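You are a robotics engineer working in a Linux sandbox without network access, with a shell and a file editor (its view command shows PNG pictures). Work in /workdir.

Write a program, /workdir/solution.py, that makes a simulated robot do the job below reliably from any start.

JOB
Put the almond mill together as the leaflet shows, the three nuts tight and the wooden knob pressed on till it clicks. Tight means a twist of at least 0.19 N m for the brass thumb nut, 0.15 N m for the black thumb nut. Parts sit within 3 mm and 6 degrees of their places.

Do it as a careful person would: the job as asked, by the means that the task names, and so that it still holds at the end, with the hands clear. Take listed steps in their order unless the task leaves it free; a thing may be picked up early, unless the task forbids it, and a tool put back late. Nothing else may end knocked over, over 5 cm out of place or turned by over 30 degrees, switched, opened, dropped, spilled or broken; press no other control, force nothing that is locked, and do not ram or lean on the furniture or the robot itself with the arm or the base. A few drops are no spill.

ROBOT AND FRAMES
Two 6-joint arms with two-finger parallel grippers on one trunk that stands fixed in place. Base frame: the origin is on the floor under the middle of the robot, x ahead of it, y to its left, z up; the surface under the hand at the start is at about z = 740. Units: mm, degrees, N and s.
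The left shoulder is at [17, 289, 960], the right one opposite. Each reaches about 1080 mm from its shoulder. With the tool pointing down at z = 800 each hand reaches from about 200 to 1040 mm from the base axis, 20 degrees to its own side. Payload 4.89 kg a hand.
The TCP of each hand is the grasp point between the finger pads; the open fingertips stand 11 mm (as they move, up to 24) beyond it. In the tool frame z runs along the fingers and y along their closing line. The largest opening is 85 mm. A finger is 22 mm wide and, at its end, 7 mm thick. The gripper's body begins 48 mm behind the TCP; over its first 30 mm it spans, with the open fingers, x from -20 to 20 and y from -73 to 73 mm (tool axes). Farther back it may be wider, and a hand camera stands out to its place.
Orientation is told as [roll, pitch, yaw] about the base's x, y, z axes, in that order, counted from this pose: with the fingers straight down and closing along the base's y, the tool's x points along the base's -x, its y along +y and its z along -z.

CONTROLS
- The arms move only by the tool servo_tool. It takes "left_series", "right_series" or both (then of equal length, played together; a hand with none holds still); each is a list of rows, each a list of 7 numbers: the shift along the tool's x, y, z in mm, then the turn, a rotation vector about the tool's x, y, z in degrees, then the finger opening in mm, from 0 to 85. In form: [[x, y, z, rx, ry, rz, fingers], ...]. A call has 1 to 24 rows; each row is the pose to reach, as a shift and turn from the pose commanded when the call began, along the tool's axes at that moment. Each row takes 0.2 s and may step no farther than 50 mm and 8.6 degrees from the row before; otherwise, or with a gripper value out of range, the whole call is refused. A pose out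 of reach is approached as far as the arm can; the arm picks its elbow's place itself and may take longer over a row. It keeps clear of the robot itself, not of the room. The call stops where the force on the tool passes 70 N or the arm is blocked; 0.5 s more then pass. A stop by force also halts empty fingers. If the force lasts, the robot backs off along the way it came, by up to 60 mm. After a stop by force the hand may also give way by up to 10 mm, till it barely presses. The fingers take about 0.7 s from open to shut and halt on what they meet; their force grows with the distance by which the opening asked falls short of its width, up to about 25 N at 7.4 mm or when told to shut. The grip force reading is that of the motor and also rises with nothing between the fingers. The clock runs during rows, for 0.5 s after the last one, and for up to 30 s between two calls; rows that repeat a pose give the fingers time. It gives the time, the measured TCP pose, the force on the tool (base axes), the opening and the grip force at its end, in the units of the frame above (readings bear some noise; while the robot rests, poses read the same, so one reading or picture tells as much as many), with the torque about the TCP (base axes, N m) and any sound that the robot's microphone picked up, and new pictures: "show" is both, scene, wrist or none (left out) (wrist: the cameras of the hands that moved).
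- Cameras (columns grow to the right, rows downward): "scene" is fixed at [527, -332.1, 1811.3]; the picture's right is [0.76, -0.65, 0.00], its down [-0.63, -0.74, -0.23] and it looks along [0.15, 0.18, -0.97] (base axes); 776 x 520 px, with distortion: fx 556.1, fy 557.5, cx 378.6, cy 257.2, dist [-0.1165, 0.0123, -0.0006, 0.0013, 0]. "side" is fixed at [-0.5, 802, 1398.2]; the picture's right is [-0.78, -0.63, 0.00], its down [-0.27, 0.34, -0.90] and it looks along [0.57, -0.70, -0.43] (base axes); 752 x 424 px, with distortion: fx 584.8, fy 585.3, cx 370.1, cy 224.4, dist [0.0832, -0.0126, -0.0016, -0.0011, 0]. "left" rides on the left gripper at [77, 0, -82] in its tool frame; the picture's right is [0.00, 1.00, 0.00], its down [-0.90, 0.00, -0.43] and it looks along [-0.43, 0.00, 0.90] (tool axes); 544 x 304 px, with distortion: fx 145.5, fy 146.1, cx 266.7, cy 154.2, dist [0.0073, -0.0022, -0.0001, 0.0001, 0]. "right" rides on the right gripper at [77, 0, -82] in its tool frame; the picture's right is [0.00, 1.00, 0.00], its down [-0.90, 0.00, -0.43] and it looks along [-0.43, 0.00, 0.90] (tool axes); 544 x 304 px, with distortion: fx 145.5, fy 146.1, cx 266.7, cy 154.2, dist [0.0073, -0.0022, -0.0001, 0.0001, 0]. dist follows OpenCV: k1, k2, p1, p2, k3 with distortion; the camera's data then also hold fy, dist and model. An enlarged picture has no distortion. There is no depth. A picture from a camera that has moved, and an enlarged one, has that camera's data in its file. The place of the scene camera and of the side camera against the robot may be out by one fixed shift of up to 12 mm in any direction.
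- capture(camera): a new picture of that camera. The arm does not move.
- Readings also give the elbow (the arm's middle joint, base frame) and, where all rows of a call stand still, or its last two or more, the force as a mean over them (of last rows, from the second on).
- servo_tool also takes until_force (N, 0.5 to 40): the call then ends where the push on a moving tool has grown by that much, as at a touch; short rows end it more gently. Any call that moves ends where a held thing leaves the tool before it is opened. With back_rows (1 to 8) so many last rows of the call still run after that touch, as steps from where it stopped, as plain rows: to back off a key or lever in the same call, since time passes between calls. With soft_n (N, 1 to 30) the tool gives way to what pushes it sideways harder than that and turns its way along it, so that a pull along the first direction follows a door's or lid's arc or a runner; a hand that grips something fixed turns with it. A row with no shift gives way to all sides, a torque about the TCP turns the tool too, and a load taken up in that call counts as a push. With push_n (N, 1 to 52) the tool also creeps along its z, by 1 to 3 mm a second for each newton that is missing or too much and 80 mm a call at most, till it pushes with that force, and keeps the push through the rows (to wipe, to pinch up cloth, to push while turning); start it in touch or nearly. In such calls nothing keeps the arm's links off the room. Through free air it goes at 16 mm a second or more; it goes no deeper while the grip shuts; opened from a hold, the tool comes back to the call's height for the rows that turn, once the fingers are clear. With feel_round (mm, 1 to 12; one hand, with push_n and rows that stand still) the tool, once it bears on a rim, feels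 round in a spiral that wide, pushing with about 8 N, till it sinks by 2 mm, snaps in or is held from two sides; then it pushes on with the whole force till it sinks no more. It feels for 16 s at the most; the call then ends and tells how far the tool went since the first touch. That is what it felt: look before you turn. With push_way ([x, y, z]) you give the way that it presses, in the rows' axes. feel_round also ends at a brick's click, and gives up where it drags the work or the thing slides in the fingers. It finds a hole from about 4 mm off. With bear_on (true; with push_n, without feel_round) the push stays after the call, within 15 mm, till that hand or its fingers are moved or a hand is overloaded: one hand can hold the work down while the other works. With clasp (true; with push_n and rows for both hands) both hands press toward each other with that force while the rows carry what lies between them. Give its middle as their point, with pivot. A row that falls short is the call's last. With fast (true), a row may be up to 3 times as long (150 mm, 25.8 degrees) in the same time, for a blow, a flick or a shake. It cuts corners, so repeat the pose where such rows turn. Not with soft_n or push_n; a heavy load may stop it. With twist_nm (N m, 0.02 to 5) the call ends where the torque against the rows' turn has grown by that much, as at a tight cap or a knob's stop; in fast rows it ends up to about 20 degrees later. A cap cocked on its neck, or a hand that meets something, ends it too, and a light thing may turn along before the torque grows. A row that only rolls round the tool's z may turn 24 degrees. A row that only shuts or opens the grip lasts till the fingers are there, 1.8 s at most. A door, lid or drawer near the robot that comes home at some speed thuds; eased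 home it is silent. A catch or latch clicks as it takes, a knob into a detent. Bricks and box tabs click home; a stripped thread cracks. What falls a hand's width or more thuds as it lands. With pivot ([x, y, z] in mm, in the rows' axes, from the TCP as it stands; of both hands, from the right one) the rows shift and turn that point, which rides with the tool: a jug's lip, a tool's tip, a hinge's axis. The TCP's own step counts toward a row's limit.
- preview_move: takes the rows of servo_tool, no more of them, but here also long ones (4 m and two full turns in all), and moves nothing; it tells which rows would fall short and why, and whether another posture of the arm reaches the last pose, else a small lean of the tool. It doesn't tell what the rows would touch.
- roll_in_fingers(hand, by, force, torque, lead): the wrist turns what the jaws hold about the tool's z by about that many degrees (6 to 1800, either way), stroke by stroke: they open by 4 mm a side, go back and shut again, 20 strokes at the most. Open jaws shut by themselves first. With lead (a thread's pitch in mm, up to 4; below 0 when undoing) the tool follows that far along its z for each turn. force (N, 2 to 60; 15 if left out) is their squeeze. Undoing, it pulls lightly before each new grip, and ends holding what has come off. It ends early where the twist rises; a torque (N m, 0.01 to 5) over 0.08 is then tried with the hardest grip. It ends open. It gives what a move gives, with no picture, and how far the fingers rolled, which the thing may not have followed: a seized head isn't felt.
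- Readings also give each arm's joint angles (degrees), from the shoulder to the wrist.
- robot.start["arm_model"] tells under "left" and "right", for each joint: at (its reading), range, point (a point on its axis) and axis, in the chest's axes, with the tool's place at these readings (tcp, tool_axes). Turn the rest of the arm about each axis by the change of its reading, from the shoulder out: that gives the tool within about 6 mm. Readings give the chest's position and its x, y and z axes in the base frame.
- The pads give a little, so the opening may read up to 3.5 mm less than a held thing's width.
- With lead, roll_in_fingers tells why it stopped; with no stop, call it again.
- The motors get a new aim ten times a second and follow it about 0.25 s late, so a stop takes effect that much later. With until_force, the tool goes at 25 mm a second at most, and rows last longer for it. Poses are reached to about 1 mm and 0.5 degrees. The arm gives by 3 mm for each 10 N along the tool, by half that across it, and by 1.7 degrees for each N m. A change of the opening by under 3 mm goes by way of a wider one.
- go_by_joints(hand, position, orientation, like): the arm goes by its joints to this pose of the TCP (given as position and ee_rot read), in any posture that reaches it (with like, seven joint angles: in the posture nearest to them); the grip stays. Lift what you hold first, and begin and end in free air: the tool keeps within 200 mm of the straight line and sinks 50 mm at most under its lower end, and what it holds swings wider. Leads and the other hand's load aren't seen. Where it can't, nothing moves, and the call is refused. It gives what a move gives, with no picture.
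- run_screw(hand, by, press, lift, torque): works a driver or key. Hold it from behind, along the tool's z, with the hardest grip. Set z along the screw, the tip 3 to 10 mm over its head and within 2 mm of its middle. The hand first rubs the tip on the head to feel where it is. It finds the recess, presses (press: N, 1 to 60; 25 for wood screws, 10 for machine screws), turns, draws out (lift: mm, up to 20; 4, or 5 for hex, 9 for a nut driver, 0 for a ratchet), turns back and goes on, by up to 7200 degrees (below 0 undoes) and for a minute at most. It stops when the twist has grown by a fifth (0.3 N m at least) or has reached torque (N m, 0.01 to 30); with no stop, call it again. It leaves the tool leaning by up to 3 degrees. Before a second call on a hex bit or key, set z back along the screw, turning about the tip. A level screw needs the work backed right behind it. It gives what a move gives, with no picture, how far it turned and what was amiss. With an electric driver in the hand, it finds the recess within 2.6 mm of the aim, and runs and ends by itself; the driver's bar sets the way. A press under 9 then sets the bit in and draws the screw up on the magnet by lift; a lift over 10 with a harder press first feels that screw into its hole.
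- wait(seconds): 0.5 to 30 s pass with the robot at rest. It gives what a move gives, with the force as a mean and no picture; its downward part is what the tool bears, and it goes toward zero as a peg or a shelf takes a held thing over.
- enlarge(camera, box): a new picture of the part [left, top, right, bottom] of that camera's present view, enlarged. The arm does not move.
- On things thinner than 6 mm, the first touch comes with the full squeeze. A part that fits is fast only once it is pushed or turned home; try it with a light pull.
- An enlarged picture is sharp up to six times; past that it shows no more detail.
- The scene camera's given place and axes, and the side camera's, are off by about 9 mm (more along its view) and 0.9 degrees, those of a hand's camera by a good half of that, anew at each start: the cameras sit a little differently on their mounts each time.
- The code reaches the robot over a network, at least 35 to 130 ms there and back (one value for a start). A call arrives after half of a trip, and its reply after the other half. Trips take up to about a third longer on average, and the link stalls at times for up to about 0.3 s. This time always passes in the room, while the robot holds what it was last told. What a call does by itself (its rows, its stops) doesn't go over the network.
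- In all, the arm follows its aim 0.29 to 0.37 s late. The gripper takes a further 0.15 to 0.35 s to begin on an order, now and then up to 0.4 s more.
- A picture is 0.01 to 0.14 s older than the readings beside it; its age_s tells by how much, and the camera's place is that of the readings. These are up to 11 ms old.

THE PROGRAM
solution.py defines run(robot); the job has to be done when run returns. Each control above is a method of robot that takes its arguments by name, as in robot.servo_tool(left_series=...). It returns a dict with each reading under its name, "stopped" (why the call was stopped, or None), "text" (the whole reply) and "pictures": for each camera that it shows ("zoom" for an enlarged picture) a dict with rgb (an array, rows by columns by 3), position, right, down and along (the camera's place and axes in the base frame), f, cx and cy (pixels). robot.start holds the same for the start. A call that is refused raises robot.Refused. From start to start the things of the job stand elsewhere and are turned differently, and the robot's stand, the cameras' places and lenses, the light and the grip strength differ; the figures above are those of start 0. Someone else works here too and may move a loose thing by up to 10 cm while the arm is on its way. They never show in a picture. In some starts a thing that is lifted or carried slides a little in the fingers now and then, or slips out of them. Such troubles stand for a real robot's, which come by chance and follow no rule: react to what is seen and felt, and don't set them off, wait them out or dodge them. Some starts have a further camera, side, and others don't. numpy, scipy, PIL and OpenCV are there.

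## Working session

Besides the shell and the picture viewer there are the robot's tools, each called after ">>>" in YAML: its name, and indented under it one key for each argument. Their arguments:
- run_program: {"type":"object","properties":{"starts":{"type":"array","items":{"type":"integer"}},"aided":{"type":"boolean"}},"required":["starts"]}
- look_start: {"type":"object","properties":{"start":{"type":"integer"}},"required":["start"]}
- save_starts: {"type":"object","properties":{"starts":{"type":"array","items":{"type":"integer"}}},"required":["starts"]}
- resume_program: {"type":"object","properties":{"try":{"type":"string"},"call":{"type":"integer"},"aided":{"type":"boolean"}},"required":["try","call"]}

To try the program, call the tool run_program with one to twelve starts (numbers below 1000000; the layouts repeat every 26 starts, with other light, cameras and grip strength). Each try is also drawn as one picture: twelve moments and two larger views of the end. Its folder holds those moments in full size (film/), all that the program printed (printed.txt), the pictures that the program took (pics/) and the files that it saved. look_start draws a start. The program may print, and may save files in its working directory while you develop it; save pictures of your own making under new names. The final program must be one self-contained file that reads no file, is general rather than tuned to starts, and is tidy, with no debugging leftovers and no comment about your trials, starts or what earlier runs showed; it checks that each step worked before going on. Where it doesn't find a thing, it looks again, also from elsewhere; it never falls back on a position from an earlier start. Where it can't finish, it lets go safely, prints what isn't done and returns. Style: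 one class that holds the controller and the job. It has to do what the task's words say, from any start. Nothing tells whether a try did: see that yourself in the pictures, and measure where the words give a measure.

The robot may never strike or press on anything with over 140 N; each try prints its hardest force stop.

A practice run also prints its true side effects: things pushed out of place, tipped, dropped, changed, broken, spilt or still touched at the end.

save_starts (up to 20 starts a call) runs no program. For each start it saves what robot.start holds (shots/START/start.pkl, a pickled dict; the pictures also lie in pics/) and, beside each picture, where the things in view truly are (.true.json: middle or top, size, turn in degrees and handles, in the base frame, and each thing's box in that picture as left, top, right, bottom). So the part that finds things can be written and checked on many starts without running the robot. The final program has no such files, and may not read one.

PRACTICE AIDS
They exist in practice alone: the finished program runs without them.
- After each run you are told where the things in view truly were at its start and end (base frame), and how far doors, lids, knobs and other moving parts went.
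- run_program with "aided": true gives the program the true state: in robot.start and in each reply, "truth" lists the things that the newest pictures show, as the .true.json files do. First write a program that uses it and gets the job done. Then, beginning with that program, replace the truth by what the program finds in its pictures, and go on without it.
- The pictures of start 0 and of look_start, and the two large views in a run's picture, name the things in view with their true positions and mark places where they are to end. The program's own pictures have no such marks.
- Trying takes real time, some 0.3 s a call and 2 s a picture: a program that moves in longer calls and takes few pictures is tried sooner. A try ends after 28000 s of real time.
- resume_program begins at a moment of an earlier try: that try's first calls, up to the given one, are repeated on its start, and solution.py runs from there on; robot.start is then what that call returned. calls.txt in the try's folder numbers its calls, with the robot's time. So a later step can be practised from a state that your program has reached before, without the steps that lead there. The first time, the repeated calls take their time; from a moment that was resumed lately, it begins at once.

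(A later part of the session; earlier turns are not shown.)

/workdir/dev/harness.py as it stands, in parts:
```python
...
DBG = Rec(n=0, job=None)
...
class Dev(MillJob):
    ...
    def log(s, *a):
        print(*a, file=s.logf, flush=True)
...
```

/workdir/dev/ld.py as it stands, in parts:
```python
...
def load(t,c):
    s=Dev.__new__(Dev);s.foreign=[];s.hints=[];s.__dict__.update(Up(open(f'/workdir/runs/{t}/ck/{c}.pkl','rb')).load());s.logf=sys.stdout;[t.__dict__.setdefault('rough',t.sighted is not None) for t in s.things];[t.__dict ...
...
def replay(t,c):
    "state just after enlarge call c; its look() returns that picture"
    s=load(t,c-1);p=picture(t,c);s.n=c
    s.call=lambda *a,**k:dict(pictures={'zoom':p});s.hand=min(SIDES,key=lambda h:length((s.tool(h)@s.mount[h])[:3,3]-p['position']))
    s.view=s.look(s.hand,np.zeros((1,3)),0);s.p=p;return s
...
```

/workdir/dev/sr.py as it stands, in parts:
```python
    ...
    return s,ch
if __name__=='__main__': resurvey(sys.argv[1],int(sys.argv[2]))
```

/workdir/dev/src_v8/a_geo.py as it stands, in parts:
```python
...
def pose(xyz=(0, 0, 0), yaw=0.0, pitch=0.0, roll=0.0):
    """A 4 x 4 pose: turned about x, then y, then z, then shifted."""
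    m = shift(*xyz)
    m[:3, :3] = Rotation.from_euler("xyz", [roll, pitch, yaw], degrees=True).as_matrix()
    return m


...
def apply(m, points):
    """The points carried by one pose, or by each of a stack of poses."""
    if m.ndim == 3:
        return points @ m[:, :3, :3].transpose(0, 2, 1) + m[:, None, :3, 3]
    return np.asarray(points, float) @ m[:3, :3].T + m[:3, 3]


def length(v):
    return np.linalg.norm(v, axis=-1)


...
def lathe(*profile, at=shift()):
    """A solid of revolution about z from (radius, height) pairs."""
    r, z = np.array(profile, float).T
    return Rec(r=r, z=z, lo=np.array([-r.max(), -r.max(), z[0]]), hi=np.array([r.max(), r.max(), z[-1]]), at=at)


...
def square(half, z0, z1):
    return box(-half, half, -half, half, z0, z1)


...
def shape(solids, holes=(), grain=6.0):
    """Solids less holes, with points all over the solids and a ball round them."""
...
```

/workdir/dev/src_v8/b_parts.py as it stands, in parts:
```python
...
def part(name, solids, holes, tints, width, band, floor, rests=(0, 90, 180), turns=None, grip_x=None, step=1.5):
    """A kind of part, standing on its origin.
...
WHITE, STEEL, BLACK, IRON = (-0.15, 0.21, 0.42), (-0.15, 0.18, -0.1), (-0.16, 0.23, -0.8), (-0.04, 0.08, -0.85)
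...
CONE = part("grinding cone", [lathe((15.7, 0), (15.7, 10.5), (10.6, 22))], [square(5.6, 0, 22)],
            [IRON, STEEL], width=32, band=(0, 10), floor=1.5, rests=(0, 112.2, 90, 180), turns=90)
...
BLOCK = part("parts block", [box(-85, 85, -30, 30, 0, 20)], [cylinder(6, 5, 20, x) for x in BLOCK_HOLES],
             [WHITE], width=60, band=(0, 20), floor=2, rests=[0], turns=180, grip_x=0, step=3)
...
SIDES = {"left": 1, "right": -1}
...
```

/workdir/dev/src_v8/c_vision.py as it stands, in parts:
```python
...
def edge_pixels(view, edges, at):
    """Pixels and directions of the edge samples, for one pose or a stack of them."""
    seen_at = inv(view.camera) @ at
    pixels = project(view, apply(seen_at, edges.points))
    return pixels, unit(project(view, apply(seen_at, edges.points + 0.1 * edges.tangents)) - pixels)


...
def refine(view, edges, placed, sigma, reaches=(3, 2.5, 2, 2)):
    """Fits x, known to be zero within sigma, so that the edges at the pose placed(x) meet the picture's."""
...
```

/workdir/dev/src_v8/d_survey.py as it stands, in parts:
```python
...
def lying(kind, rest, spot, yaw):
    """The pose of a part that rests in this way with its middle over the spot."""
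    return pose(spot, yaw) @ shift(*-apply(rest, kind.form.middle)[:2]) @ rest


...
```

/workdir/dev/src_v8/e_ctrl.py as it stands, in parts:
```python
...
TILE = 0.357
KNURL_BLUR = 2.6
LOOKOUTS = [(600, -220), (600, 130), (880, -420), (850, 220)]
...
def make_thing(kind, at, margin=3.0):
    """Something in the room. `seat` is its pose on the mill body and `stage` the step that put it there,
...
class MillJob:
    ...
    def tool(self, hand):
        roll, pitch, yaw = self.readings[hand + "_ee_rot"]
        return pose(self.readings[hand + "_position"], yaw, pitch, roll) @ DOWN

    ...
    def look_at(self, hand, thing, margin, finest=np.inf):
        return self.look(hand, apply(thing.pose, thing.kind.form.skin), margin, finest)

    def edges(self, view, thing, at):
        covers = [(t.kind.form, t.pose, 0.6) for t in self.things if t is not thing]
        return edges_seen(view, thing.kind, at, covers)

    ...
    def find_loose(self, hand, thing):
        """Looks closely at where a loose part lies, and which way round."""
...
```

View /workdir/dev/a.png

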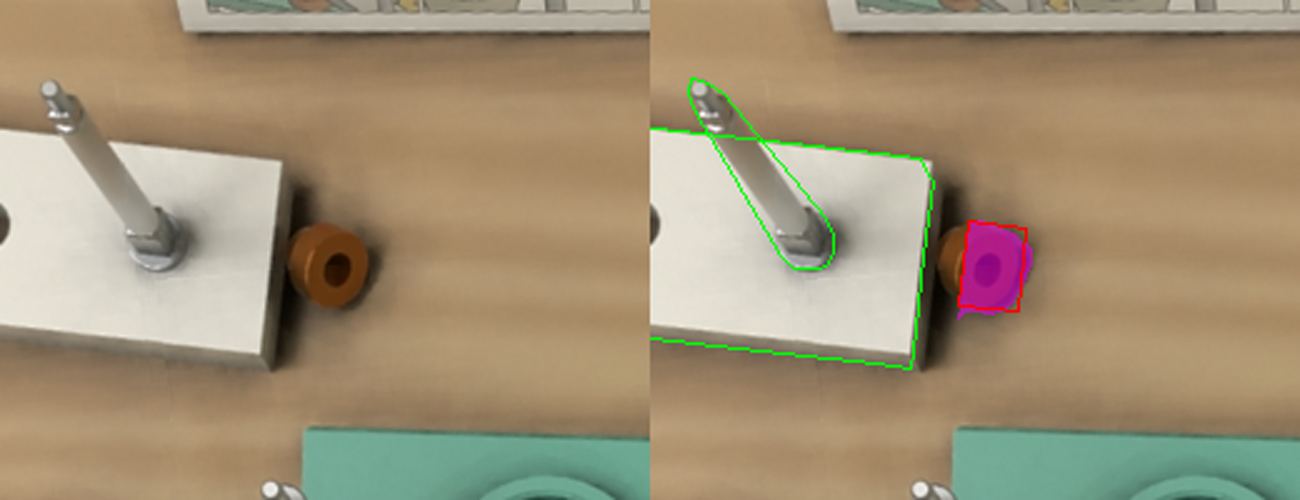

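```bash
cd /workdir/dev; sed -n '/^done finding/,/^done the drawer/p' ../runs/035_start20/log.txt | grep -v 'enlarge' | grep -v '^  fit' | grep -v '^  hold' | grep -E 'travel|slid|at |surv|put_down/touch' | cut -c1-150 | head -50; echo; sed -n '/^done finding/,/^done the drawer/p' ../runs/035_start23/log.txt | grep -E 'caught|  hold|  drawer' | cut -c1-170 | head -44
```

```text
34 t98 t_drawer/slide_drawer_in/make_room_for/set_aside/take/travel   L [501.5, -31.5, 819.3] [0.0, 0.3, -70.9] F[0.6, 0.7, 0.1] T[-0.02, 0.02, 0.0] w
36 t100 drawer/slide_drawer_in/make_room_for/set_aside/take/close_on   L [504.7, -35.8, 793.9] [0.1, 0.0, -70.9] F[-0.5, -1.7, -0.2] T[0.03, 0.02, 0.0
37 t101 /slide_drawer_in/make_room_for/set_aside/take/close_on/touch  {'until_force': 8} L [504.2, -37.3, 765.6] [0.1, 0.0, -71.4] F[-0.3, -0.9, -0.6]
39 t104 fit_drawer/slide_drawer_in/make_room_for/set_aside/take/lift   L [504.7, -36.3, 799.9] [0.0, -0.1, -71.4] F[0.3, 0.5, -1.7] T[-0.02, 0.0, 0.0]
41 t107 awer/slide_drawer_in/make_room_for/set_aside/put_down/travel   L [420.0, -305.4, 808.2] [0.1, 0.3, -59.9] F[-0.3, 0.4, -1.4] T[-0.01, -0.02, 0
43 t109 rawer/slide_drawer_in/make_room_for/set_aside/put_down/touch  {'until_force': 6} L [420.8, -299.9, 777.4] [0.1, 0.2, -59.9] F[-0.5, -0.5, -1.9
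44 t111 rawer/slide_drawer_in/make_room_for/set_aside/put_down/touch  {'until_force': 4} L [420.2, -300.7, 765.9] [0.1, 0.2, -59.9] F[0.3, -0.9, 1.2] 
46 t113 awer/slide_drawer_in/make_room_for/set_aside/put_down/let_go   L [419.7, -298.9, 815.3] [0.1, 0.1, -59.9] F[0.5, -0.7, -0.1] T[0.0, -0.04, 0.0
47 t121 t_drawer/slide_drawer_in/fetch/free_up/set_aside/take/travel   L [409.2, 35.0, 828.0] [0.2, 0.3, 61.3] F[-0.3, 0.4, -0.3] T[-0.01, -0.02, 0.03
48 t122 t_drawer/slide_drawer_in/fetch/free_up/set_aside/take/travel   L [376.5, -25.1, 830.8] [0.0, -0.2, 60.7] F[0.5, 0.5, 0.7] T[0.03, 0.01, 0.0] w
50 t149 drawer/slide_drawer_in/fetch/free_up/set_aside/take/close_on   L [377.7, -24.3, 806.0] [-0.1, 0.0, 60.2] F[0.1, 0.0, -0.1] T[0.02, 0.01, 0.0] 
51 t151 /slide_drawer_in/fetch/free_up/set_aside/take/close_on/touch  {'until_force': 8} L [374.6, -23.7, 770.3] [-0.2, 0.1, 60.3] F[-0.7, 0.0, -0.4] 
53 t155 fit_drawer/slide_drawer_in/fetch/free_up/set_aside/take/lift   L [375.0, -24.3, 804.6] [-0.2, 0.1, 60.4] F[0.8, -0.5, -0.1] T[-0.01, 0.04, -0.
  slid flour drawer 54 [-1.57 -0.08  2.54  0.01  1.55  0.29] 0.72
55 t157 awer/slide_drawer_in/fetch/free_up/set_aside/put_down/travel   L [403.7, 182.4, 817.6] [0.1, -1.3, 90.5] F[0.5, 0.1, -1.2] T[-0.04, 0.02, -0.0
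57 t159 rawer/slide_drawer_in/fetch/free_up/set_aside/put_down/touch  {'until_force': 6} L [404.8, 184.3, 780.1] [-0.2, -1.6, 90.0] F[-0.4, -0.1, -1.0
58 t161 rawer/slide_drawer_in/fetch/free_up/set_aside/put_down/touch  {'until_force': 4} L [405.0, 182.6, 771.5] [0.1, -2.1, 90.0] F[-0.4, -0.8, -0.6]
60 t163 awer/slide_drawer_in/fetch/free_up/set_aside/put_down/let_go   L [406.2, 184.4, 820.8] [0.0, -2.0, 90.0] F[0.0, 0.2, 0.4] T[0.0, 0.0, 0.03] w6
61 t166 t_drawer/slide_drawer_in/fetch/free_up/set_aside/take/travel   L [405.7, 185.6, 830.5] [0.1, -0.1, 90.0] F[1.1, 0.4, -0.6] T[0.0, -0.03, 0.01]
63 t191 drawer/slide_drawer_in/fetch/free_up/set_aside/take/close_on   L [403.3, 184.2, 804.5] [0.1, 0.1, 89.5] F[0.7, -0.4, 0.1] T[-0.02, 0.06, -0.02
64 t193 /slide_drawer_in/fetch/free_up/set_aside/take/close_on/touch  {'until_force': 8} L [405.7, 184.2, 770.6] [0.0, 0.2, 89.6] F[0.1, -0.3, 0.3] T[
66 t197 fit_drawer/slide_drawer_in/fetch/free_up/set_aside/take/lift   L [406.4, 183.7, 805.4] [0.0, 0.3, 89.6] F[-0.7, -0.2, -0.3] T[0.0, 0.02, -0.03
68 t198 awer/slide_drawer_in/fetch/free_up/set_aside/put_down/travel   L [404.4, 235.7, 817.6] [0.0, -1.3, 90.0] F[0.8, -0.7, -0.4] T[0.01, -0.01, 0.0
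70 t201 rawer/slide_drawer_in/fetch/free_up/set_aside/put_down/touch  {'until_force': 6} L [404.7, 234.7, 780.9] [0.0, -1.3, 90.0] F[-0.1, 1.1, -0.3] 
71 t202 rawer/slide_drawer_in/fetch/free_up/set_aside/put_down/touch  {'until_force': 4} L [405.2, 234.4, 771.2] [0.0, -1.3, 90.0] F[1.0, 0.2, -1.1] T
73 t205 awer/slide_drawer_in/fetch/free_up/set_aside/put_down/let_go   L [405.4, 234.5, 820.3] [0.0, -1.2, 89.5] F[-0.7, -0.8, 0.2] T[0.06, 0.01, 0.0]
74 t208 t_drawer/slide_drawer_in/fetch/free_up/set_aside/take/travel   L [404.8, 235.5, 830.3] [0.2, -0.6, 90.0] F[0.0, 0.1, -0.9] T[0.0, -0.02, 0.06]
76 t239 drawer/slide_drawer_in/fetch/free_up/set_aside/take/close_on   L [406.3, 234.2, 806.2] [0.0, 0.5, 90.0] F[0.4, -0.1, 0.1] T[0.01, 0.06, -0.04]
77 t241 /slide_drawer_in/fetch/free_up/set_aside/take/close_on/touch  {'until_force': 8} L [404.9, 235.9, 768.5] [-0.1, -0.1, 89.6] F[-0.7, 0.2, 0.1] 
79 t245 fit_drawer/slide_drawer_in/fetch/free_up/set_aside/take/lift   L [404.3, 236.4, 802.5] [-0.1, -0.1, 89.6] F[0.3, -0.1, -0.8] T[0.0, 0.01, -0.0
81 t247 awer/slide_drawer_in/fetch/free_up/set_aside/put_down/travel   L [405.6, 186.8, 814.3] [0.0, -1.6, 89.6] F[-0.5, 0.0, -0.2] T[0.0, 0.01, -0.01
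83 t249 rawer/slide_drawer_in/fetch/free_up/set_aside/put_down/touch  {'until_force': 6} L [404.2, 183.8, 779.6] [-0.1, -2.3, 90.2] F[-0.2, 0.4, -0.3]
84 t251 rawer/slide_drawer_in/fetch/free_up/set_aside/put_down/touch  {'until_force': 4} L [405.5, 186.1, 769.8] [-0.1, -2.3, 89.7] F[0.7, 0.0, 0.2] T
86 t253 awer/slide_drawer_in/fetch/free_up/set_aside/put_down/let_go   L [404.4, 185.8, 819.6] [0.1, -2.7, 89.7] F[-0.4, -0.3, 0.0] T[0.01, -0.02, -0.
87 t257 t_drawer/slide_drawer_in/fetch/free_up/set_aside/take/travel   L [406.0, 186.3, 830.5] [0.0, 0.4, 89.6] F[0.0, 0.5, 0.8] T[0.01, 0.04, -0.04] 
89 t286 drawer/slide_drawer_in/fetch/free_up/set_aside/take/close_on   L [404.1, 186.0, 805.1] [0.0, -0.3, 89.6] F[0.3, 0.0, 0.0] T[-0.02, 0.01, 0.0] 
90 t288 /slide_drawer_in/fetch/free_up/set_aside/take/close_on/touch  {'until_force': 8} L [405.7, 185.4, 769.3] [-0.2, 0.1, 89.6] F[0.5, 1.2, -0.6] T
92 t291 fit_drawer/slide_drawer_in/fetch/free_up/set_aside/take/lift   L [405.9, 184.8, 804.2] [-0.2, 0.1, 89.7] F[0.9, -0.1, -0.5] T[-0.03, 0.01, 0.0
  slid flour drawer 93 [-1.87  0.04  1.9  -0.    1.74 -0.23] 0.78
94 t293 awer/slide_drawer_in/fetch/free_up/set_aside/put_down/travel   L [404.5, 234.3, 815.7] [0.3, -1.5, 89.5] F[-0.4, 0.6, 0.2] T[0.0, 0.02, 0.02] 
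96 t296 rawer/slide_drawer_in/fetch/free_up/set_aside/put_down/touch  {'until_force': 6} L [405.7, 234.4, 779.7] [-0.2, -1.4, 90.1] F[0.2, -0.1, -0.3]
97 t298 rawer/slide_drawer_in/fetch/free_up/set_aside/put_down/touch  {'until_force': 4} L [405.6, 234.0, 769.6] [0.1, -1.8, 89.6] F[0.9, 0.1, 0.3] T[
99 t300 awer/slide_drawer_in/fetch/free_up/set_aside/put_down/let_go   L [406.1, 235.0, 818.9] [0.0, -1.7, 89.6] F[0.4, 0.1, -0.5] T[0.04, -0.01, -0.0
100 t303 t_drawer/slide_drawer_in/fetch/free_up/set_aside/take/travel   L [405.1, 235.6, 830.7] [0.0, 0.1, 90.3] F[-0.4, -0.6, 0.4] T[0.0, -0.02, 0.01
102 t328 drawer/slide_drawer_in/fetch/free_up/set_aside/take/close_on   L [404.7, 234.6, 805.2] [0.1, 0.1, 89.8] F[0.2, 0.4, -0.2] T[0.04, 0.02, 0.0] 
103 t330 /slide_drawer_in/fetch/free_up/set_aside/take/close_on/touch  {'until_force': 8} L [406.8, 235.3, 769.3] [0.0, 0.1, 89.7] F[-0.5, -0.1, 0.2] 
105 t334 fit_drawer/slide_drawer_in/fetch/free_up/set_aside/take/lift   L [406.8, 234.9, 803.0] [0.3, -0.2, 89.8] F[-0.7, -0.3, 0.0] T[-0.02, 0.0, 0.0
107 t336 awer/slide_drawer_in/fetch/free_up/set_aside/put_down/travel   L [403.8, 183.7, 816.2] [-0.3, -1.6, 89.8] F[-0.2, -0.1, -0.4] T[-0.01, 0.06, 
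109 t338 rawer/slide_drawer_in/fetch/free_up/set_aside/put_down/touch  {'until_force': 6} L [406.4, 186.9, 779.2] [-0.3, -1.6, 89.8] F[-0.3, 0.0, -0.4
110 t340 rawer/slide_drawer_in/fetch/free_up/set_aside/put_down/touch  {'until_force': 4} L [404.8, 185.8, 770.1] [0.3, -1.7, 89.8] F[-0.2, -0.3, 0.0]

  hold mill crank [ 0.02  0.01 -0.07  0.   -0.07  0.09] 0.93 [ 0.11 -0.01 -0.43  0.01 -0.07  0.09] 0.93 
  hold mill crank [ 0.03 -0.01 -0.    0.01 -0.27 -0.03] 0.91 [ 0.05 -0.03 -0.03  0.02 -0.54 -0.01] 0.91 
  hold bronze bush [-0.33 -0.02  0.    0.01  0.   -0.  ] 0.95 [-1.76 -0.06  1.1   0.02  1.51  0.  ] 1.0 
  hold bronze bush [-0.03 -0.02  0.02  0.01  0.05 -0.  ] 0.92 [ 0.69 -0.03  0.33  0.01 -2.03 -0.  ] 0.99 
  hold flour drawer [-0.28  0.01  0.07  0.    0.42 -0.07] 0.63 [-0.83  0.11  1.   -0.    0.17 -0.59] 0.67 
  hold flour drawer [-0.16 -0.    0.04  0.   -0.11 -0.06] 0.58 [-0.32 -0.02  0.89  0.    0.94 -0.14] 0.68 
  caught flour drawer 80 83.3 [0. 0. 0. 0. 0. 0.] 82.1 [-7.1  1.3  0.4] 
  hold flour drawer [ 0.15 -0.01 -0.    0.   -0.28  0.02] 0.61 [ 0.13  0.07 -0.88 -0.01 -2.21 -0.08] 0.65 
  hold flour drawer [ 0.16  0.03  0.02 -0.01 -0.16 -0.15] 0.66 [ 0.6  -0.04 -1.45  0.02 -1.93  0.01] 0.71 
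  hold flour drawer [ 0.36 -0.01 -1.19  0.   -2.22  0.03] 0.69 [ 1.08 -0.03 -1.99  0.01 -1.88  0.28] 0.7 
  hold flour drawer [ 0.71  0.    5.95 -0.   -8.79 -0.  ] 0.38 [ 1.31 -0.04 -2.23  0.01 -1.74  0.15] 0.68 
  hold flour drawer [ 0.76  0.05 -3.44  0.01 -9.95 -0.18] 0.45 [ 0.51 -0.06 -1.29  0.02 -1.94  0.06] 0.68 
  hold flour drawer [ 9.93 -0.01 17.38  0.02 46.56  0.04] 0.6 [ 6.49  0.   22.03 -0.03 46.65 -0.06] 0.66 
  caught flour drawer 90 83.3 [ 0.12  0.89 -0.    0.    0.    0.  ] 82.5 [-5.9  0.1  2.4] 
  hold flour drawer [ 0.02  0.01 -0.02 -0.   -0.14 -0.06] 0.6 [ 0.28  0.03 -1.27  0.   -1.83 -0.09] 0.63 
  hold flour drawer [ 0.08  0.03  0.   -0.    0.   -0.13] 0.66 [ 0.39 -0.03 -1.35  0.02 -1.67  0.01] 0.7 
  hold flour drawer [ 0.16 -0.02 -1.22  0.   -2.29  0.08] 0.68 [-0.27  0.06 -0.19  0.01 -2.01 -0.25] 0.7 
  hold flour drawer [ 0.05  0.02  5.96 -0.   -7.38 -0.07] 0.38 [ 1.12 -0.04 -2.07  0.02 -1.51  0.16] 0.7 
  hold flour drawer [ 0.65 -0.09 -3.45 -0.02 -9.95  0.36] 0.44 [ 0.29 -0.05 -1.19  0.01 -1.71  0.07] 0.67 
  hold flour drawer [10.09 -0.01 17.42  0.01 47.51  0.02] 0.48 [ 7.23  0.02 21.47 -0.05 47.98 -0.1 ] 0.55 
  caught flour drawer 100 83.3 [0.08 0.63 0.96 0.   0.   0.  ] 82.0 [-6.3  1.   0.9] 
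  hold flour drawer [ 0.05 -0.02 -0.02  0.   -0.09  0.04] 0.62 [ 0.32 -0.02 -1.28  0.01 -1.78  0.02] 0.64 
  caught flour drawer 107 83.3 [-0.12 -0.89 -0.    0.    0.    0.  ] 82.4 [-6.7  2.1  0.5] 
  hold flour drawer [ 0.02  0.   -0.01 -0.   -0.03 -0.03] 0.63 [ 0.03 -0.   -0.03 -0.   -0.04 -0.02] 0.63 
  caught flour drawer 116 83.3 [ 0.06  0.45 -0.78  0.    0.    0.  ] 81.9 [-6.4  2.4  1.6] 
  hold flour drawer [ 0.05 -0.01 -0.   -0.   -0.05  0.02] 0.64 [ 0.29 -0.01 -1.22  0.01 -1.75 -0.03] 0.63 
  caught flour drawer 125 83.3 [ 0.15  1.14 -0.06  0.    0.    0.  ] 81.9 [-6.3  1.3  0.7] 
  hold flour drawer [ 0.15 -0.01 -0.   -0.   -0.19  0.02] 0.66 [ 0.09 -0.04  0.11 -0.   -0.33  0.01] 0.66 
  caught flour drawer 133 83.3 [-0.06 -0.45  0.78  0.    0.    0.  ] 82.3 [-7.8  3.2 -0.1] 
  hold flour drawer [ 0.   -0.01 -0.01 -0.   -0.14  0.04] 0.64 [ 0.35 -0.01 -1.4   0.01 -1.83 -0.06] 0.63 
  caught flour drawer 140 83.3 [0.07 0.54 0.73 0.   0.   0.  ] 82.0 [-8.3  3.2  0.8] 
  hold flour drawer [ 0.26  0.01  0.01  0.   -0.33 -0.06] 0.62 [ 0.29  0.09 -0.95  0.   -2.36 -0.17] 0.62 
  hold flour drawer [ 0.31  0.03  0.02 -0.   -0.17 -0.14] 0.69 [ 0.69 -0.02 -1.47  0.02 -2.17 -0.06] 0.72 
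  hold flour drawer [-0.02  0.1  -0.07  0.   -2.64 -0.36] 0.66 [ 0.3   0.05 -0.96  0.01 -2.27 -0.18] 0.71 
  hold flour drawer [ 0.78  0.02  5.95  0.   -8.72 -0.08] 0.39 [ 0.62 -0.01 -1.36  0.02 -2.2  -0.08] 0.65 
  hold flour drawer [  1.73  -0.04  -4.65  -0.01 -10.07   0.16] 0.46 [ 0.31  0.02 -0.98  0.   -2.3  -0.07] 0.66 
  hold flour drawer [-26.76   0.09  25.79   0.09 -32.75  -0.33] 0.29 [-22.23  -0.33  17.6   -0.43 -37.83   1.29] 0.48 
  caught flour drawer 149 83.3 [-0.06 -0.45 -0.78  0.    0.    0.  ] 81.6 [-8.6  3.8 -0.7] 
  hold flour drawer [ 0.3   0.02  0.02  0.   -0.53 -0.1 ] 0.64 [ 0.18 -0.01  0.19  0.   -0.77 -0.09] 0.66 
  caught flour drawer 155 83.3 [0.06 0.45 0.78 0.   0.   0.  ] 81.9 [-7.7  0.7  1.1] 
  hold flour drawer [ 0.08 -0.    0.02  0.   -0.34 -0.02] 0.63 [-0.08 -0.04  0.31  0.01 -0.45 -0.04] 0.67 
  caught flour drawer 161 83.3 [ 0.23  1.78 -0.    0.    0.    0.  ] 82.6 [-5.8  0.9  0.4] 
  hold flour drawer [ 0.01 -0.01 -0.01 -0.   -0.16  0.02] 0.68 [ 0.03 -0.01 -0.04 -0.   -0.2   0.03] 0.68 
  caught flour drawer 167 83.3 [-0.23 -1.78 -0.    0.    0.    0.  ] 82.6 [-7.3  1.4  2.6] 
```

```bash
cd /workdir/dev; for d in ../runs/0{28,30,33,35}_start*; do n=$(grep -c "caught flour" $d/log.txt); echo "$(basename $d) caught $n: $(awk '/slide_drawer_in\/hold_over\/check_hold/{f=1} f&&/^  hold flour/{print; exit}' $d/log.txt | cut -c20-150)"; done; echo; for d in ../runs/0{28,30,33,35}_start*; do grep "  caught" $d/log.txt | awk '{print $2,$3}' | uniq -c | tr -s ' \n' ' '; echo -n "| "; done; R=../runs/035_start23/fit; ls $R | grep -E '^0(7|8)[0-9]_' | tr '\n' ' '
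```

```text
028_start40 caught 0:  [ 0.11  0.01  0.05 -0.01 -0.18 -0.04] 0.66 [-0.05  0.03  0.19 -0.03 -0.32 -0.07] 0.69 T[-0.37 -0.37 -1.66] yaw -0 tilt 1
028_start43 caught 0:  [-0.03 -0.02  0.13  0.01  0.41 -0.06] 0.73 [-0.08 -0.04  0.26  0.02  0.65 -0.07] 0.76 T[ 0.47 -0.31 -0.97] yaw -0 tilt 1
028_start44 caught 2:  [ 0.09 -0.05 -0.04 -0.    0.14 -0.16] 0.72 [ 0.31 -0.07 -0.28  0.    0.38 -0.17] 0.75 T[0.6  0.31 0.22] yaw -0 tilt 0
028_start45 caught 2:  [-0.1   0.17  0.08  0.   -0.17  0.57] 0.49 [ 0.75 -0.22  2.76  0.02 -3.51 -0.66] 0.71 T[ 0.84 -0.34 -8.33] yaw -0 tilt 5
028_start52 caught 0:  [ 0.16 -0.11 -0.13  0.    0.41 -0.4 ] 0.78 [ 0.18 -0.17 -0.33  0.03  0.53 -0.32] 0.81 T[-0.25  0.75 -0.63] yaw 0 tilt 0
028_start58 caught 0:  [ 0.01 -0.16 -0.08  0.01  0.16 -0.57] 0.74 [ 0.04 -0.16 -0.17  0.05  0.3  -0.51] 0.74 T[ 1.32 -0.13 -0.4 ] yaw 0 tilt 0
028_start68 caught 0: 
028_start89 caught 2:  [ 0.06 -0.02 -0.06  0.   -0.04  0.07] 0.62 [ 0.17 -0.02 -0.93  0.01  0.43  0.12] 0.61 T[-0.22 -0.11 -1.05] yaw -0 tilt 1
030_start120 caught 0: 
030_start53 caught 0:  [-0.24 -0.15  0.08  0.    0.27 -0.51] 0.76 [-0.28 -0.18  0.12  0.03  0.29 -0.48] 0.78 T[ 0.53 -0.33 -0.64] yaw 1 tilt 1
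030_start64 caught 2:  [ 0.06 -0.01 -0.03  0.   -0.12 -0.03] 0.54 [ 1.5   0.03 -3.07  0.02  3.74  0.12] 0.76 T[2.68 0.38 0.85] yaw -0 tilt 3
030_start70 caught 2:  [ 0.02 -0.02 -0.21 -0.    0.03 -0.07] 0.68 [ 0.12 -0.03 -0.73  0.01 -0.03 -0.12] 0.76 T[ 0.88 -0.    0.32] yaw -0 tilt 1
030_start87 caught 1:  [-0.08 -0.05 -0.07  0.   -0.   -0.23] 0.53 [-3.01 -0.1   2.88  0.01 -4.22 -0.29] 0.64 T[ 1.03 -0.17 -2.87] yaw -0 tilt 2
030_start88 caught 1:  [-0.12 -0.23 -0.08  0.   -0.25 -0.8 ] 0.71 [ 0.18 -0.17 -0.49  0.03  0.58 -0.56] 0.75 T[ 0.85 -0.35 -0.13] yaw 0 tilt 0
030_start91 caught 0:  [-0.24 -0.04 -0.06  0.    0.28 -0.1 ] 0.77 [-0.21 -0.09 -0.14  0.    0.41 -0.14] 0.78 T[ 0.01 -0.65  0.02] yaw 0 tilt 0
030_start94 caught 0:  [-0.01  0.11  0.24 -0.   -0.25  0.34] 0.75 [-0.15  0.16  0.52 -0.01 -0.23  0.27] 0.78 T[-1.07 -0.81 -2.19] yaw -0 tilt 1
033_start0 caught 0:  [ 0.   -0.13 -0.15  0.01  0.03 -0.43] 0.72 [-0.45 -0.18 -0.01  0.02  1.15 -0.53] 0.74 T[ 0.66 -0.25 -1.42] yaw 0 tilt 1
033_start1 caught 7:  [-0.01 -0.02 -0.03  0.01 -0.18 -0.05] 0.55 [ 1.4   0.12  0.11 -0.01 -3.21  0.34] 0.63 T[83.28 -0.19 -0.51] yaw 180 tilt 0
033_start12 caught 0:  [-0.05 -0.15 -0.08  0.01  0.56 -0.47] 0.76 [-0.04 -0.18 -0.13  0.01  0.7  -0.51] 0.77 T[ 0.17 -0.2  -0.98] yaw 0 tilt 0
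033_start4 caught 0:  [ 0.   -0.16  0.03 -0.    0.34 -0.5 ] 0.8 [ 0.01 -0.2   0.05  0.01  0.41 -0.46] 0.81 T[0.64 0.53 0.57] yaw 0 tilt 0
035_start133 caught 0:  [-0.08 -0.05  0.07  0.01  0.13 -0.14] 0.78 [-0.08 -0.1   0.12  0.05  0.12 -0.11] 0.8 
035_start146 caught 0:  [ 0.07  0.1   0.12  0.   -0.16  0.31] 0.71 [-0.08  0.16  0.32 -0.02 -0.33  0.25] 0.75 
035_start20 caught 0:  [-0.01 -0.11  0.    0.    0.18 -0.37] 0.73 [ 0.13 -0.09 -0.19  0.04  0.69 -0.23] 0.76 
035_start21 caught 0:  [0.07 0.18 0.03 0.01 0.25 0.6 ] 0.69 [-0.71 -0.05  1.26 -0.01 -2.77 -0.06] 0.63 
035_start22 caught 1:  [-0.01 -0.03 -0.05  0.    0.16 -0.05] 0.82 [-0.   -0.07 -0.07  0.    0.2  -0.01] 0.82 
035_start23 caught 16:  [-0.16 -0.    0.04  0.   -0.11 -0.06] 0.58 [-0.32 -0.02  0.89  0.    0.94 -0.14] 0.68 
035_start24 caught 0:  [ 0.06 -0.04 -0.12  0.01  0.22 -0.13] 0.77 [ 0.09 -0.06 -0.21  0.03  0.28 -0.09] 0.77 
035_start25 caught 0:  [-0.02  0.02  0.05  0.    0.23  0.  ] 0.75 [-0.02  0.07  0.08  0.02  0.29 -0.04] 0.75 

|  1 bronze bush |  2 flour drawer 1 grinding ring 1 brass thumb 1 mill crank |  2 flour drawer 6 bronze bush |  1 grinding ring 1 brass thumb |  5 bronze bush 2 grinding cone | |  2 flour drawer 2 grinding ring | | |  2 flour drawer |  2 flour drawer 2 brass thumb |  1 flour drawer 1 grinding cone |  1 flour drawer 2 grinding cone |  1 mill crank | |  11 mill spindle 4 grinding cone 8 bronze bush 1 wooden knob |  7 flour drawer 15 mill spindle 2 grinding ring |  5 grinding cone 1 brass thumb 1 wooden knob | |  1 grinding ring |  1 grinding ring |  3 grinding cone | |  1 flour drawer 3 grinding ring 1 wooden knob |  16 flour drawer 2 grinding cone | |  1 grinding ring | 070_1.jpg 070_2.jpg 082_1.jpg 082_2.jpg 083_1.jpg 083_10.jpg 083_2.jpg 083_3.jpg 083_4.jpg 083_5.jpg 083_6.jpg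 083_7.jpg 083_8.jpg 083_9.jpg 
```

```bash
cd /workdir/dev; cat > t16.py <<'E'
"t16.py KIND: collects find_loose close-ups of a kind -> /tmp/KIND.pkl"
exec(open('/workdir/dev/ld.py').read()); DBG.job=None
k=globals()[sys.argv[1]]; out=[]
for d in sorted(glob.glob('/workdir/runs/0*_start*')):
    t=os.path.basename(d)
    if t[:3] not in ('019','020','024','025','028','030','033','035') or not os.path.exists(d+'/log.txt'): continue
    for l in open(d+'/log.txt'):
        x=None
        if l.startswith('closeup'):
            _,c,x=l.split(' ',2); c=int(c); x=eval(x)
            if x['name']!=k.name: continue
        elif 'find_loose' in l and 'enlarge' in l: c=int(l.split()[0])
        else: continue
        try: s=load(t,c-1)
        except Exception as e: continue
        if x is None:
            h=min(SIDES,key=lambda h:s.tool(h)[2,3]); loose=[q for q in s.things if q.seat is None and q.kind is not BLOCK]
            if not loose: continue
            th=min(loose,key=lambda q:length(apply(q.pose,q.kind.form.middle)-apply(s.tool(h),[0,0,50])))
            if th.kind is not k: continue
            mid=apply(th.pose,k.form.middle)
            x=min([q for q in load(t,c).readings.get('truth') or [] if q['name']==k.name],key=lambda q:length(mid-q['centre']),default=dict(name=k.name,centre=mid,tilt=-1))
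        out.append((t,c,x))
pickle.dump(out,open(f'/tmp/{sys.argv[1]}.pkl','wb')); print(len(out),[(t[1:3]+'_'+t[9:],c,x['tilt']) for t,c,x in out])
E
python3 t16.py CONE
```

```text
69 [('19_15', 133, 0), ('19_3', 125, 0), ('19_3', 129, 0), ('19_3', 142, 0), ('19_7', 131, 0), ('20_26', 151, 0), ('20_27', 138, 0), ('20_27', 157, 112), ('20_27', 172, 112), ('20_28', 154, 0), ('20_28', 156, 0), ('20_30', 148, 0), ('20_31', 146, 0), ('20_34', 49, 0), ('20_34', 88, 0), ('20_34', 188, 0), ('24_35', 183, 0), ('24_35', 224, 0), ('24_36', 200, 0), ('24_36', 202, 0), ('24_36', 204, 0), ('24_36', 232, 112), ('24_37', 123, 0), ('24_39', 173, 0), ('24_39', 228, 0), ('28_40', 149, 0), ('28_43', 151, 0), ('28_44', 138, 0), ('28_45', 172, 0), ('28_52', 135, 0), ('28_58', 163, 0), ('28_89', 147, 0), ('30_120', 48, 0), ('30_53', 137, 0), ('30_64', 129, 0), ('30_70', 167, 0), ('30_87', 134, 0), ('30_88', 141, 0), ('30_91', 123, 0), ('30_94', 48, 0), ('33_0', 86, 0), ('33_0', 88, 0), ('33_0', 307, 0), ('33_1', 488, 0), ('33_12', 239, 0), ('35_133', 123, -1), ('35_133', 137, -1), ('35_146', 48, -1), ('35_146', 159, -1), ('35_20', 267, -1), ('35_21', 135, -1), ('35_22', 146, -1), ('35_23', 307, -1), ('35_24', 118, -1), ('35_24', 121, -1), ('35_24', 123, -1), ('35_24', 136, -1), ('35_24', 149, -1), ('35_24', 176, -1), ('35_24', 178, -1), ('35_24', 193, -1), ('35_24', 208, -1), ('35_24', 223, -1), ('35_24', 238, -1), ('35_24', 254, -1), ('35_24', 269, -1), ('35_24', 271, -1), ('35_24', 284, -1), ('35_25', 121, -1)]
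```

```bash
cd /workdir/dev; cat > t17.py <<'E'
"t17.py: cone model variants on /tmp/CONE.pkl"
exec(open('/workdir/dev/ld.py').read()); DBG.job=None
cases=pickle.load(open('/tmp/CONE.pkl','rb'))
def model(r0,zb,r1,ribs=0):
    k=part("grinding cone", [lathe((r0, 0), (r0, zb), (r1, 22))], [square(5.6, 0, 22)],[IRON, STEEL], width=32, band=(0, 10), floor=1.5, rests=(0, 112.2, 90, 180), turns=90)
    return k
def one(a):
    (t,c,x),m,blur=a; k=model(*m); globals()['KNURL_BLUR']=blur
    s=replay(t,c); s.confirm=lambda th,at:setattr(th,'pose',at); s.things=[q for q in s.things if q.kind is not CONE]
    th=make_thing(k,lying(k,k.rests[0],[x['centre'][0]+3,x['centre'][1]-2,740.2],20)); notes=[]; _s=surer; sup=[]
    def spy(fit,others,*a):
        r=_s(fit,others,*a); sup.append([fit,*others]); return r
    globals()['surer']=spy; err=''
    try: s.find_loose(s.hand,th)
    except Trouble: err='T'
    globals()['surer']=_s
    view=s.look_at(s.hand,th,19,blur); e=s.edges(view,th,th.pose); f=refine(view,e,partial(on_plane,th.pose),[.1,.1,.1,.1])
    ex=lambda f:(f.support-.3)*f.count
    riv=max([ex(g) for l in sup for g in l if g.pose[:3,2]@th.pose[:3,2]<.85],default=0)
    im=view.rgb[...,::-1].astype(np.uint8).copy()
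    for q in edge_pixels(view,e,th.pose)[0]: cv2.circle(im,tuple(np.int32(q*16)),9,(0,0,255),-1,cv2.LINE_AA,4)
    h,w=im.shape[:2]; n=min(h,w); im=cv2.resize(im[(h-n)//2:(h+n)//2,(w-n)//2:(w+n)//2],(200,200))
    tilt=round(np.degrees(np.arccos(th.pose[2,2].clip(-1,1)))); cv2.putText(im,f"{t[1:3]}_{t[9:]} {c} {tilt} {f.support:.2f} {err}",(2,12),0,.42,(255,255,0))
    return tilt,f.support,ex(f),riv,err,im
if __name__=='__main__':
    from multiprocessing import Pool
    pick=[c for c in cases if c[2]['tilt']>0 or c[0]=='035_start24']+[c for c in cases if c[2]['tilt']==0][::4]
    if 'all' in sys.argv: pick=cases
    for m,blur in eval(sys.argv[1]):
        res=Pool(2).map(one,[(c,m,blur) for c in pick],1)
        print(m,blur,'mean %.2f'%np.mean([r[1] for r in res]),' '.join(f"{r[0]}{r[4]}:{r[1]:.2f}({r[3]/max(r[2],1):.1f})" for r in res),flush=True)
    ims=[r[5] for r in res]; ims+=[ims[0]*0]*(-len(ims)%7); cv2.imwrite('a.png',np.vstack([np.hstack(ims[i:i+7]) for i in range(0,len(ims),7)]))
E
export OMP_NUM_THREADS=1; time python3 t17.py "[((15.7,8.7,10.6),2.6),((15.5,8.7,10.4),1.8)]"
```

```text
(15.7, 8.7, 10.6) 2.6 mean 0.63 0T:0.00(-0.0) 0T:0.00(-0.0) 112:0.90(0.4) 180:0.68(1.0) 0:0.78(0.3) 0:0.74(0.8) 112:0.65(0.6) 112:0.87(0.5) 0T:0.08(39.9) 112:0.55(0.5) 0T:0.26(41.9) 112:0.60(0.4) 112:0.55(0.6) 112:0.72(0.5) 0T:0.15(32.9) 180:0.74(0.4) 180:0.74(0.5) 180:0.66(0.7) 0:0.82(0.4) 0:0.85(0.4) 0:0.74(0.5) 0:0.73(0.4) 0:0.67(0.3) 0:0.79(0.4) 0:0.81(0.5) 0:0.86(0.5) 0:0.82(0.5) 0:0.70(0.3) 0:0.73(0.4)
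(15.5, 8.7, 10.4) 1.8 mean 0.74 0T:0.00(-0.0) 0T:0.00(-0.0) 112:0.88(0.8) 0:0.96(1.0) 0:0.83(0.5) 0:0.86(0.9) 112:0.76(0.7) 112:0.88(0.7) 112:0.64(0.9) 112:0.64(0.5) 112:0.63(0.9) 112:0.69(0.5) 112:0.74(0.4) 112:0.68(0.7) 117:0.72(0.6) 180:0.91(0.4) 180:0.89(0.6) 180:0.86(0.5) 0:0.89(0.5) 0:0.85(0.5) 0:0.73(0.5) 0:0.84(0.6) 0:0.72(0.5) 0:0.89(0.5) 0:0.77(0.6) 0:0.86(0.6) 0:0.84(0.6) 0:0.75(0.5) 0:0.76(0.6)
real	2m25.355s
user	4m15.302s
sys	0m19.417s
```

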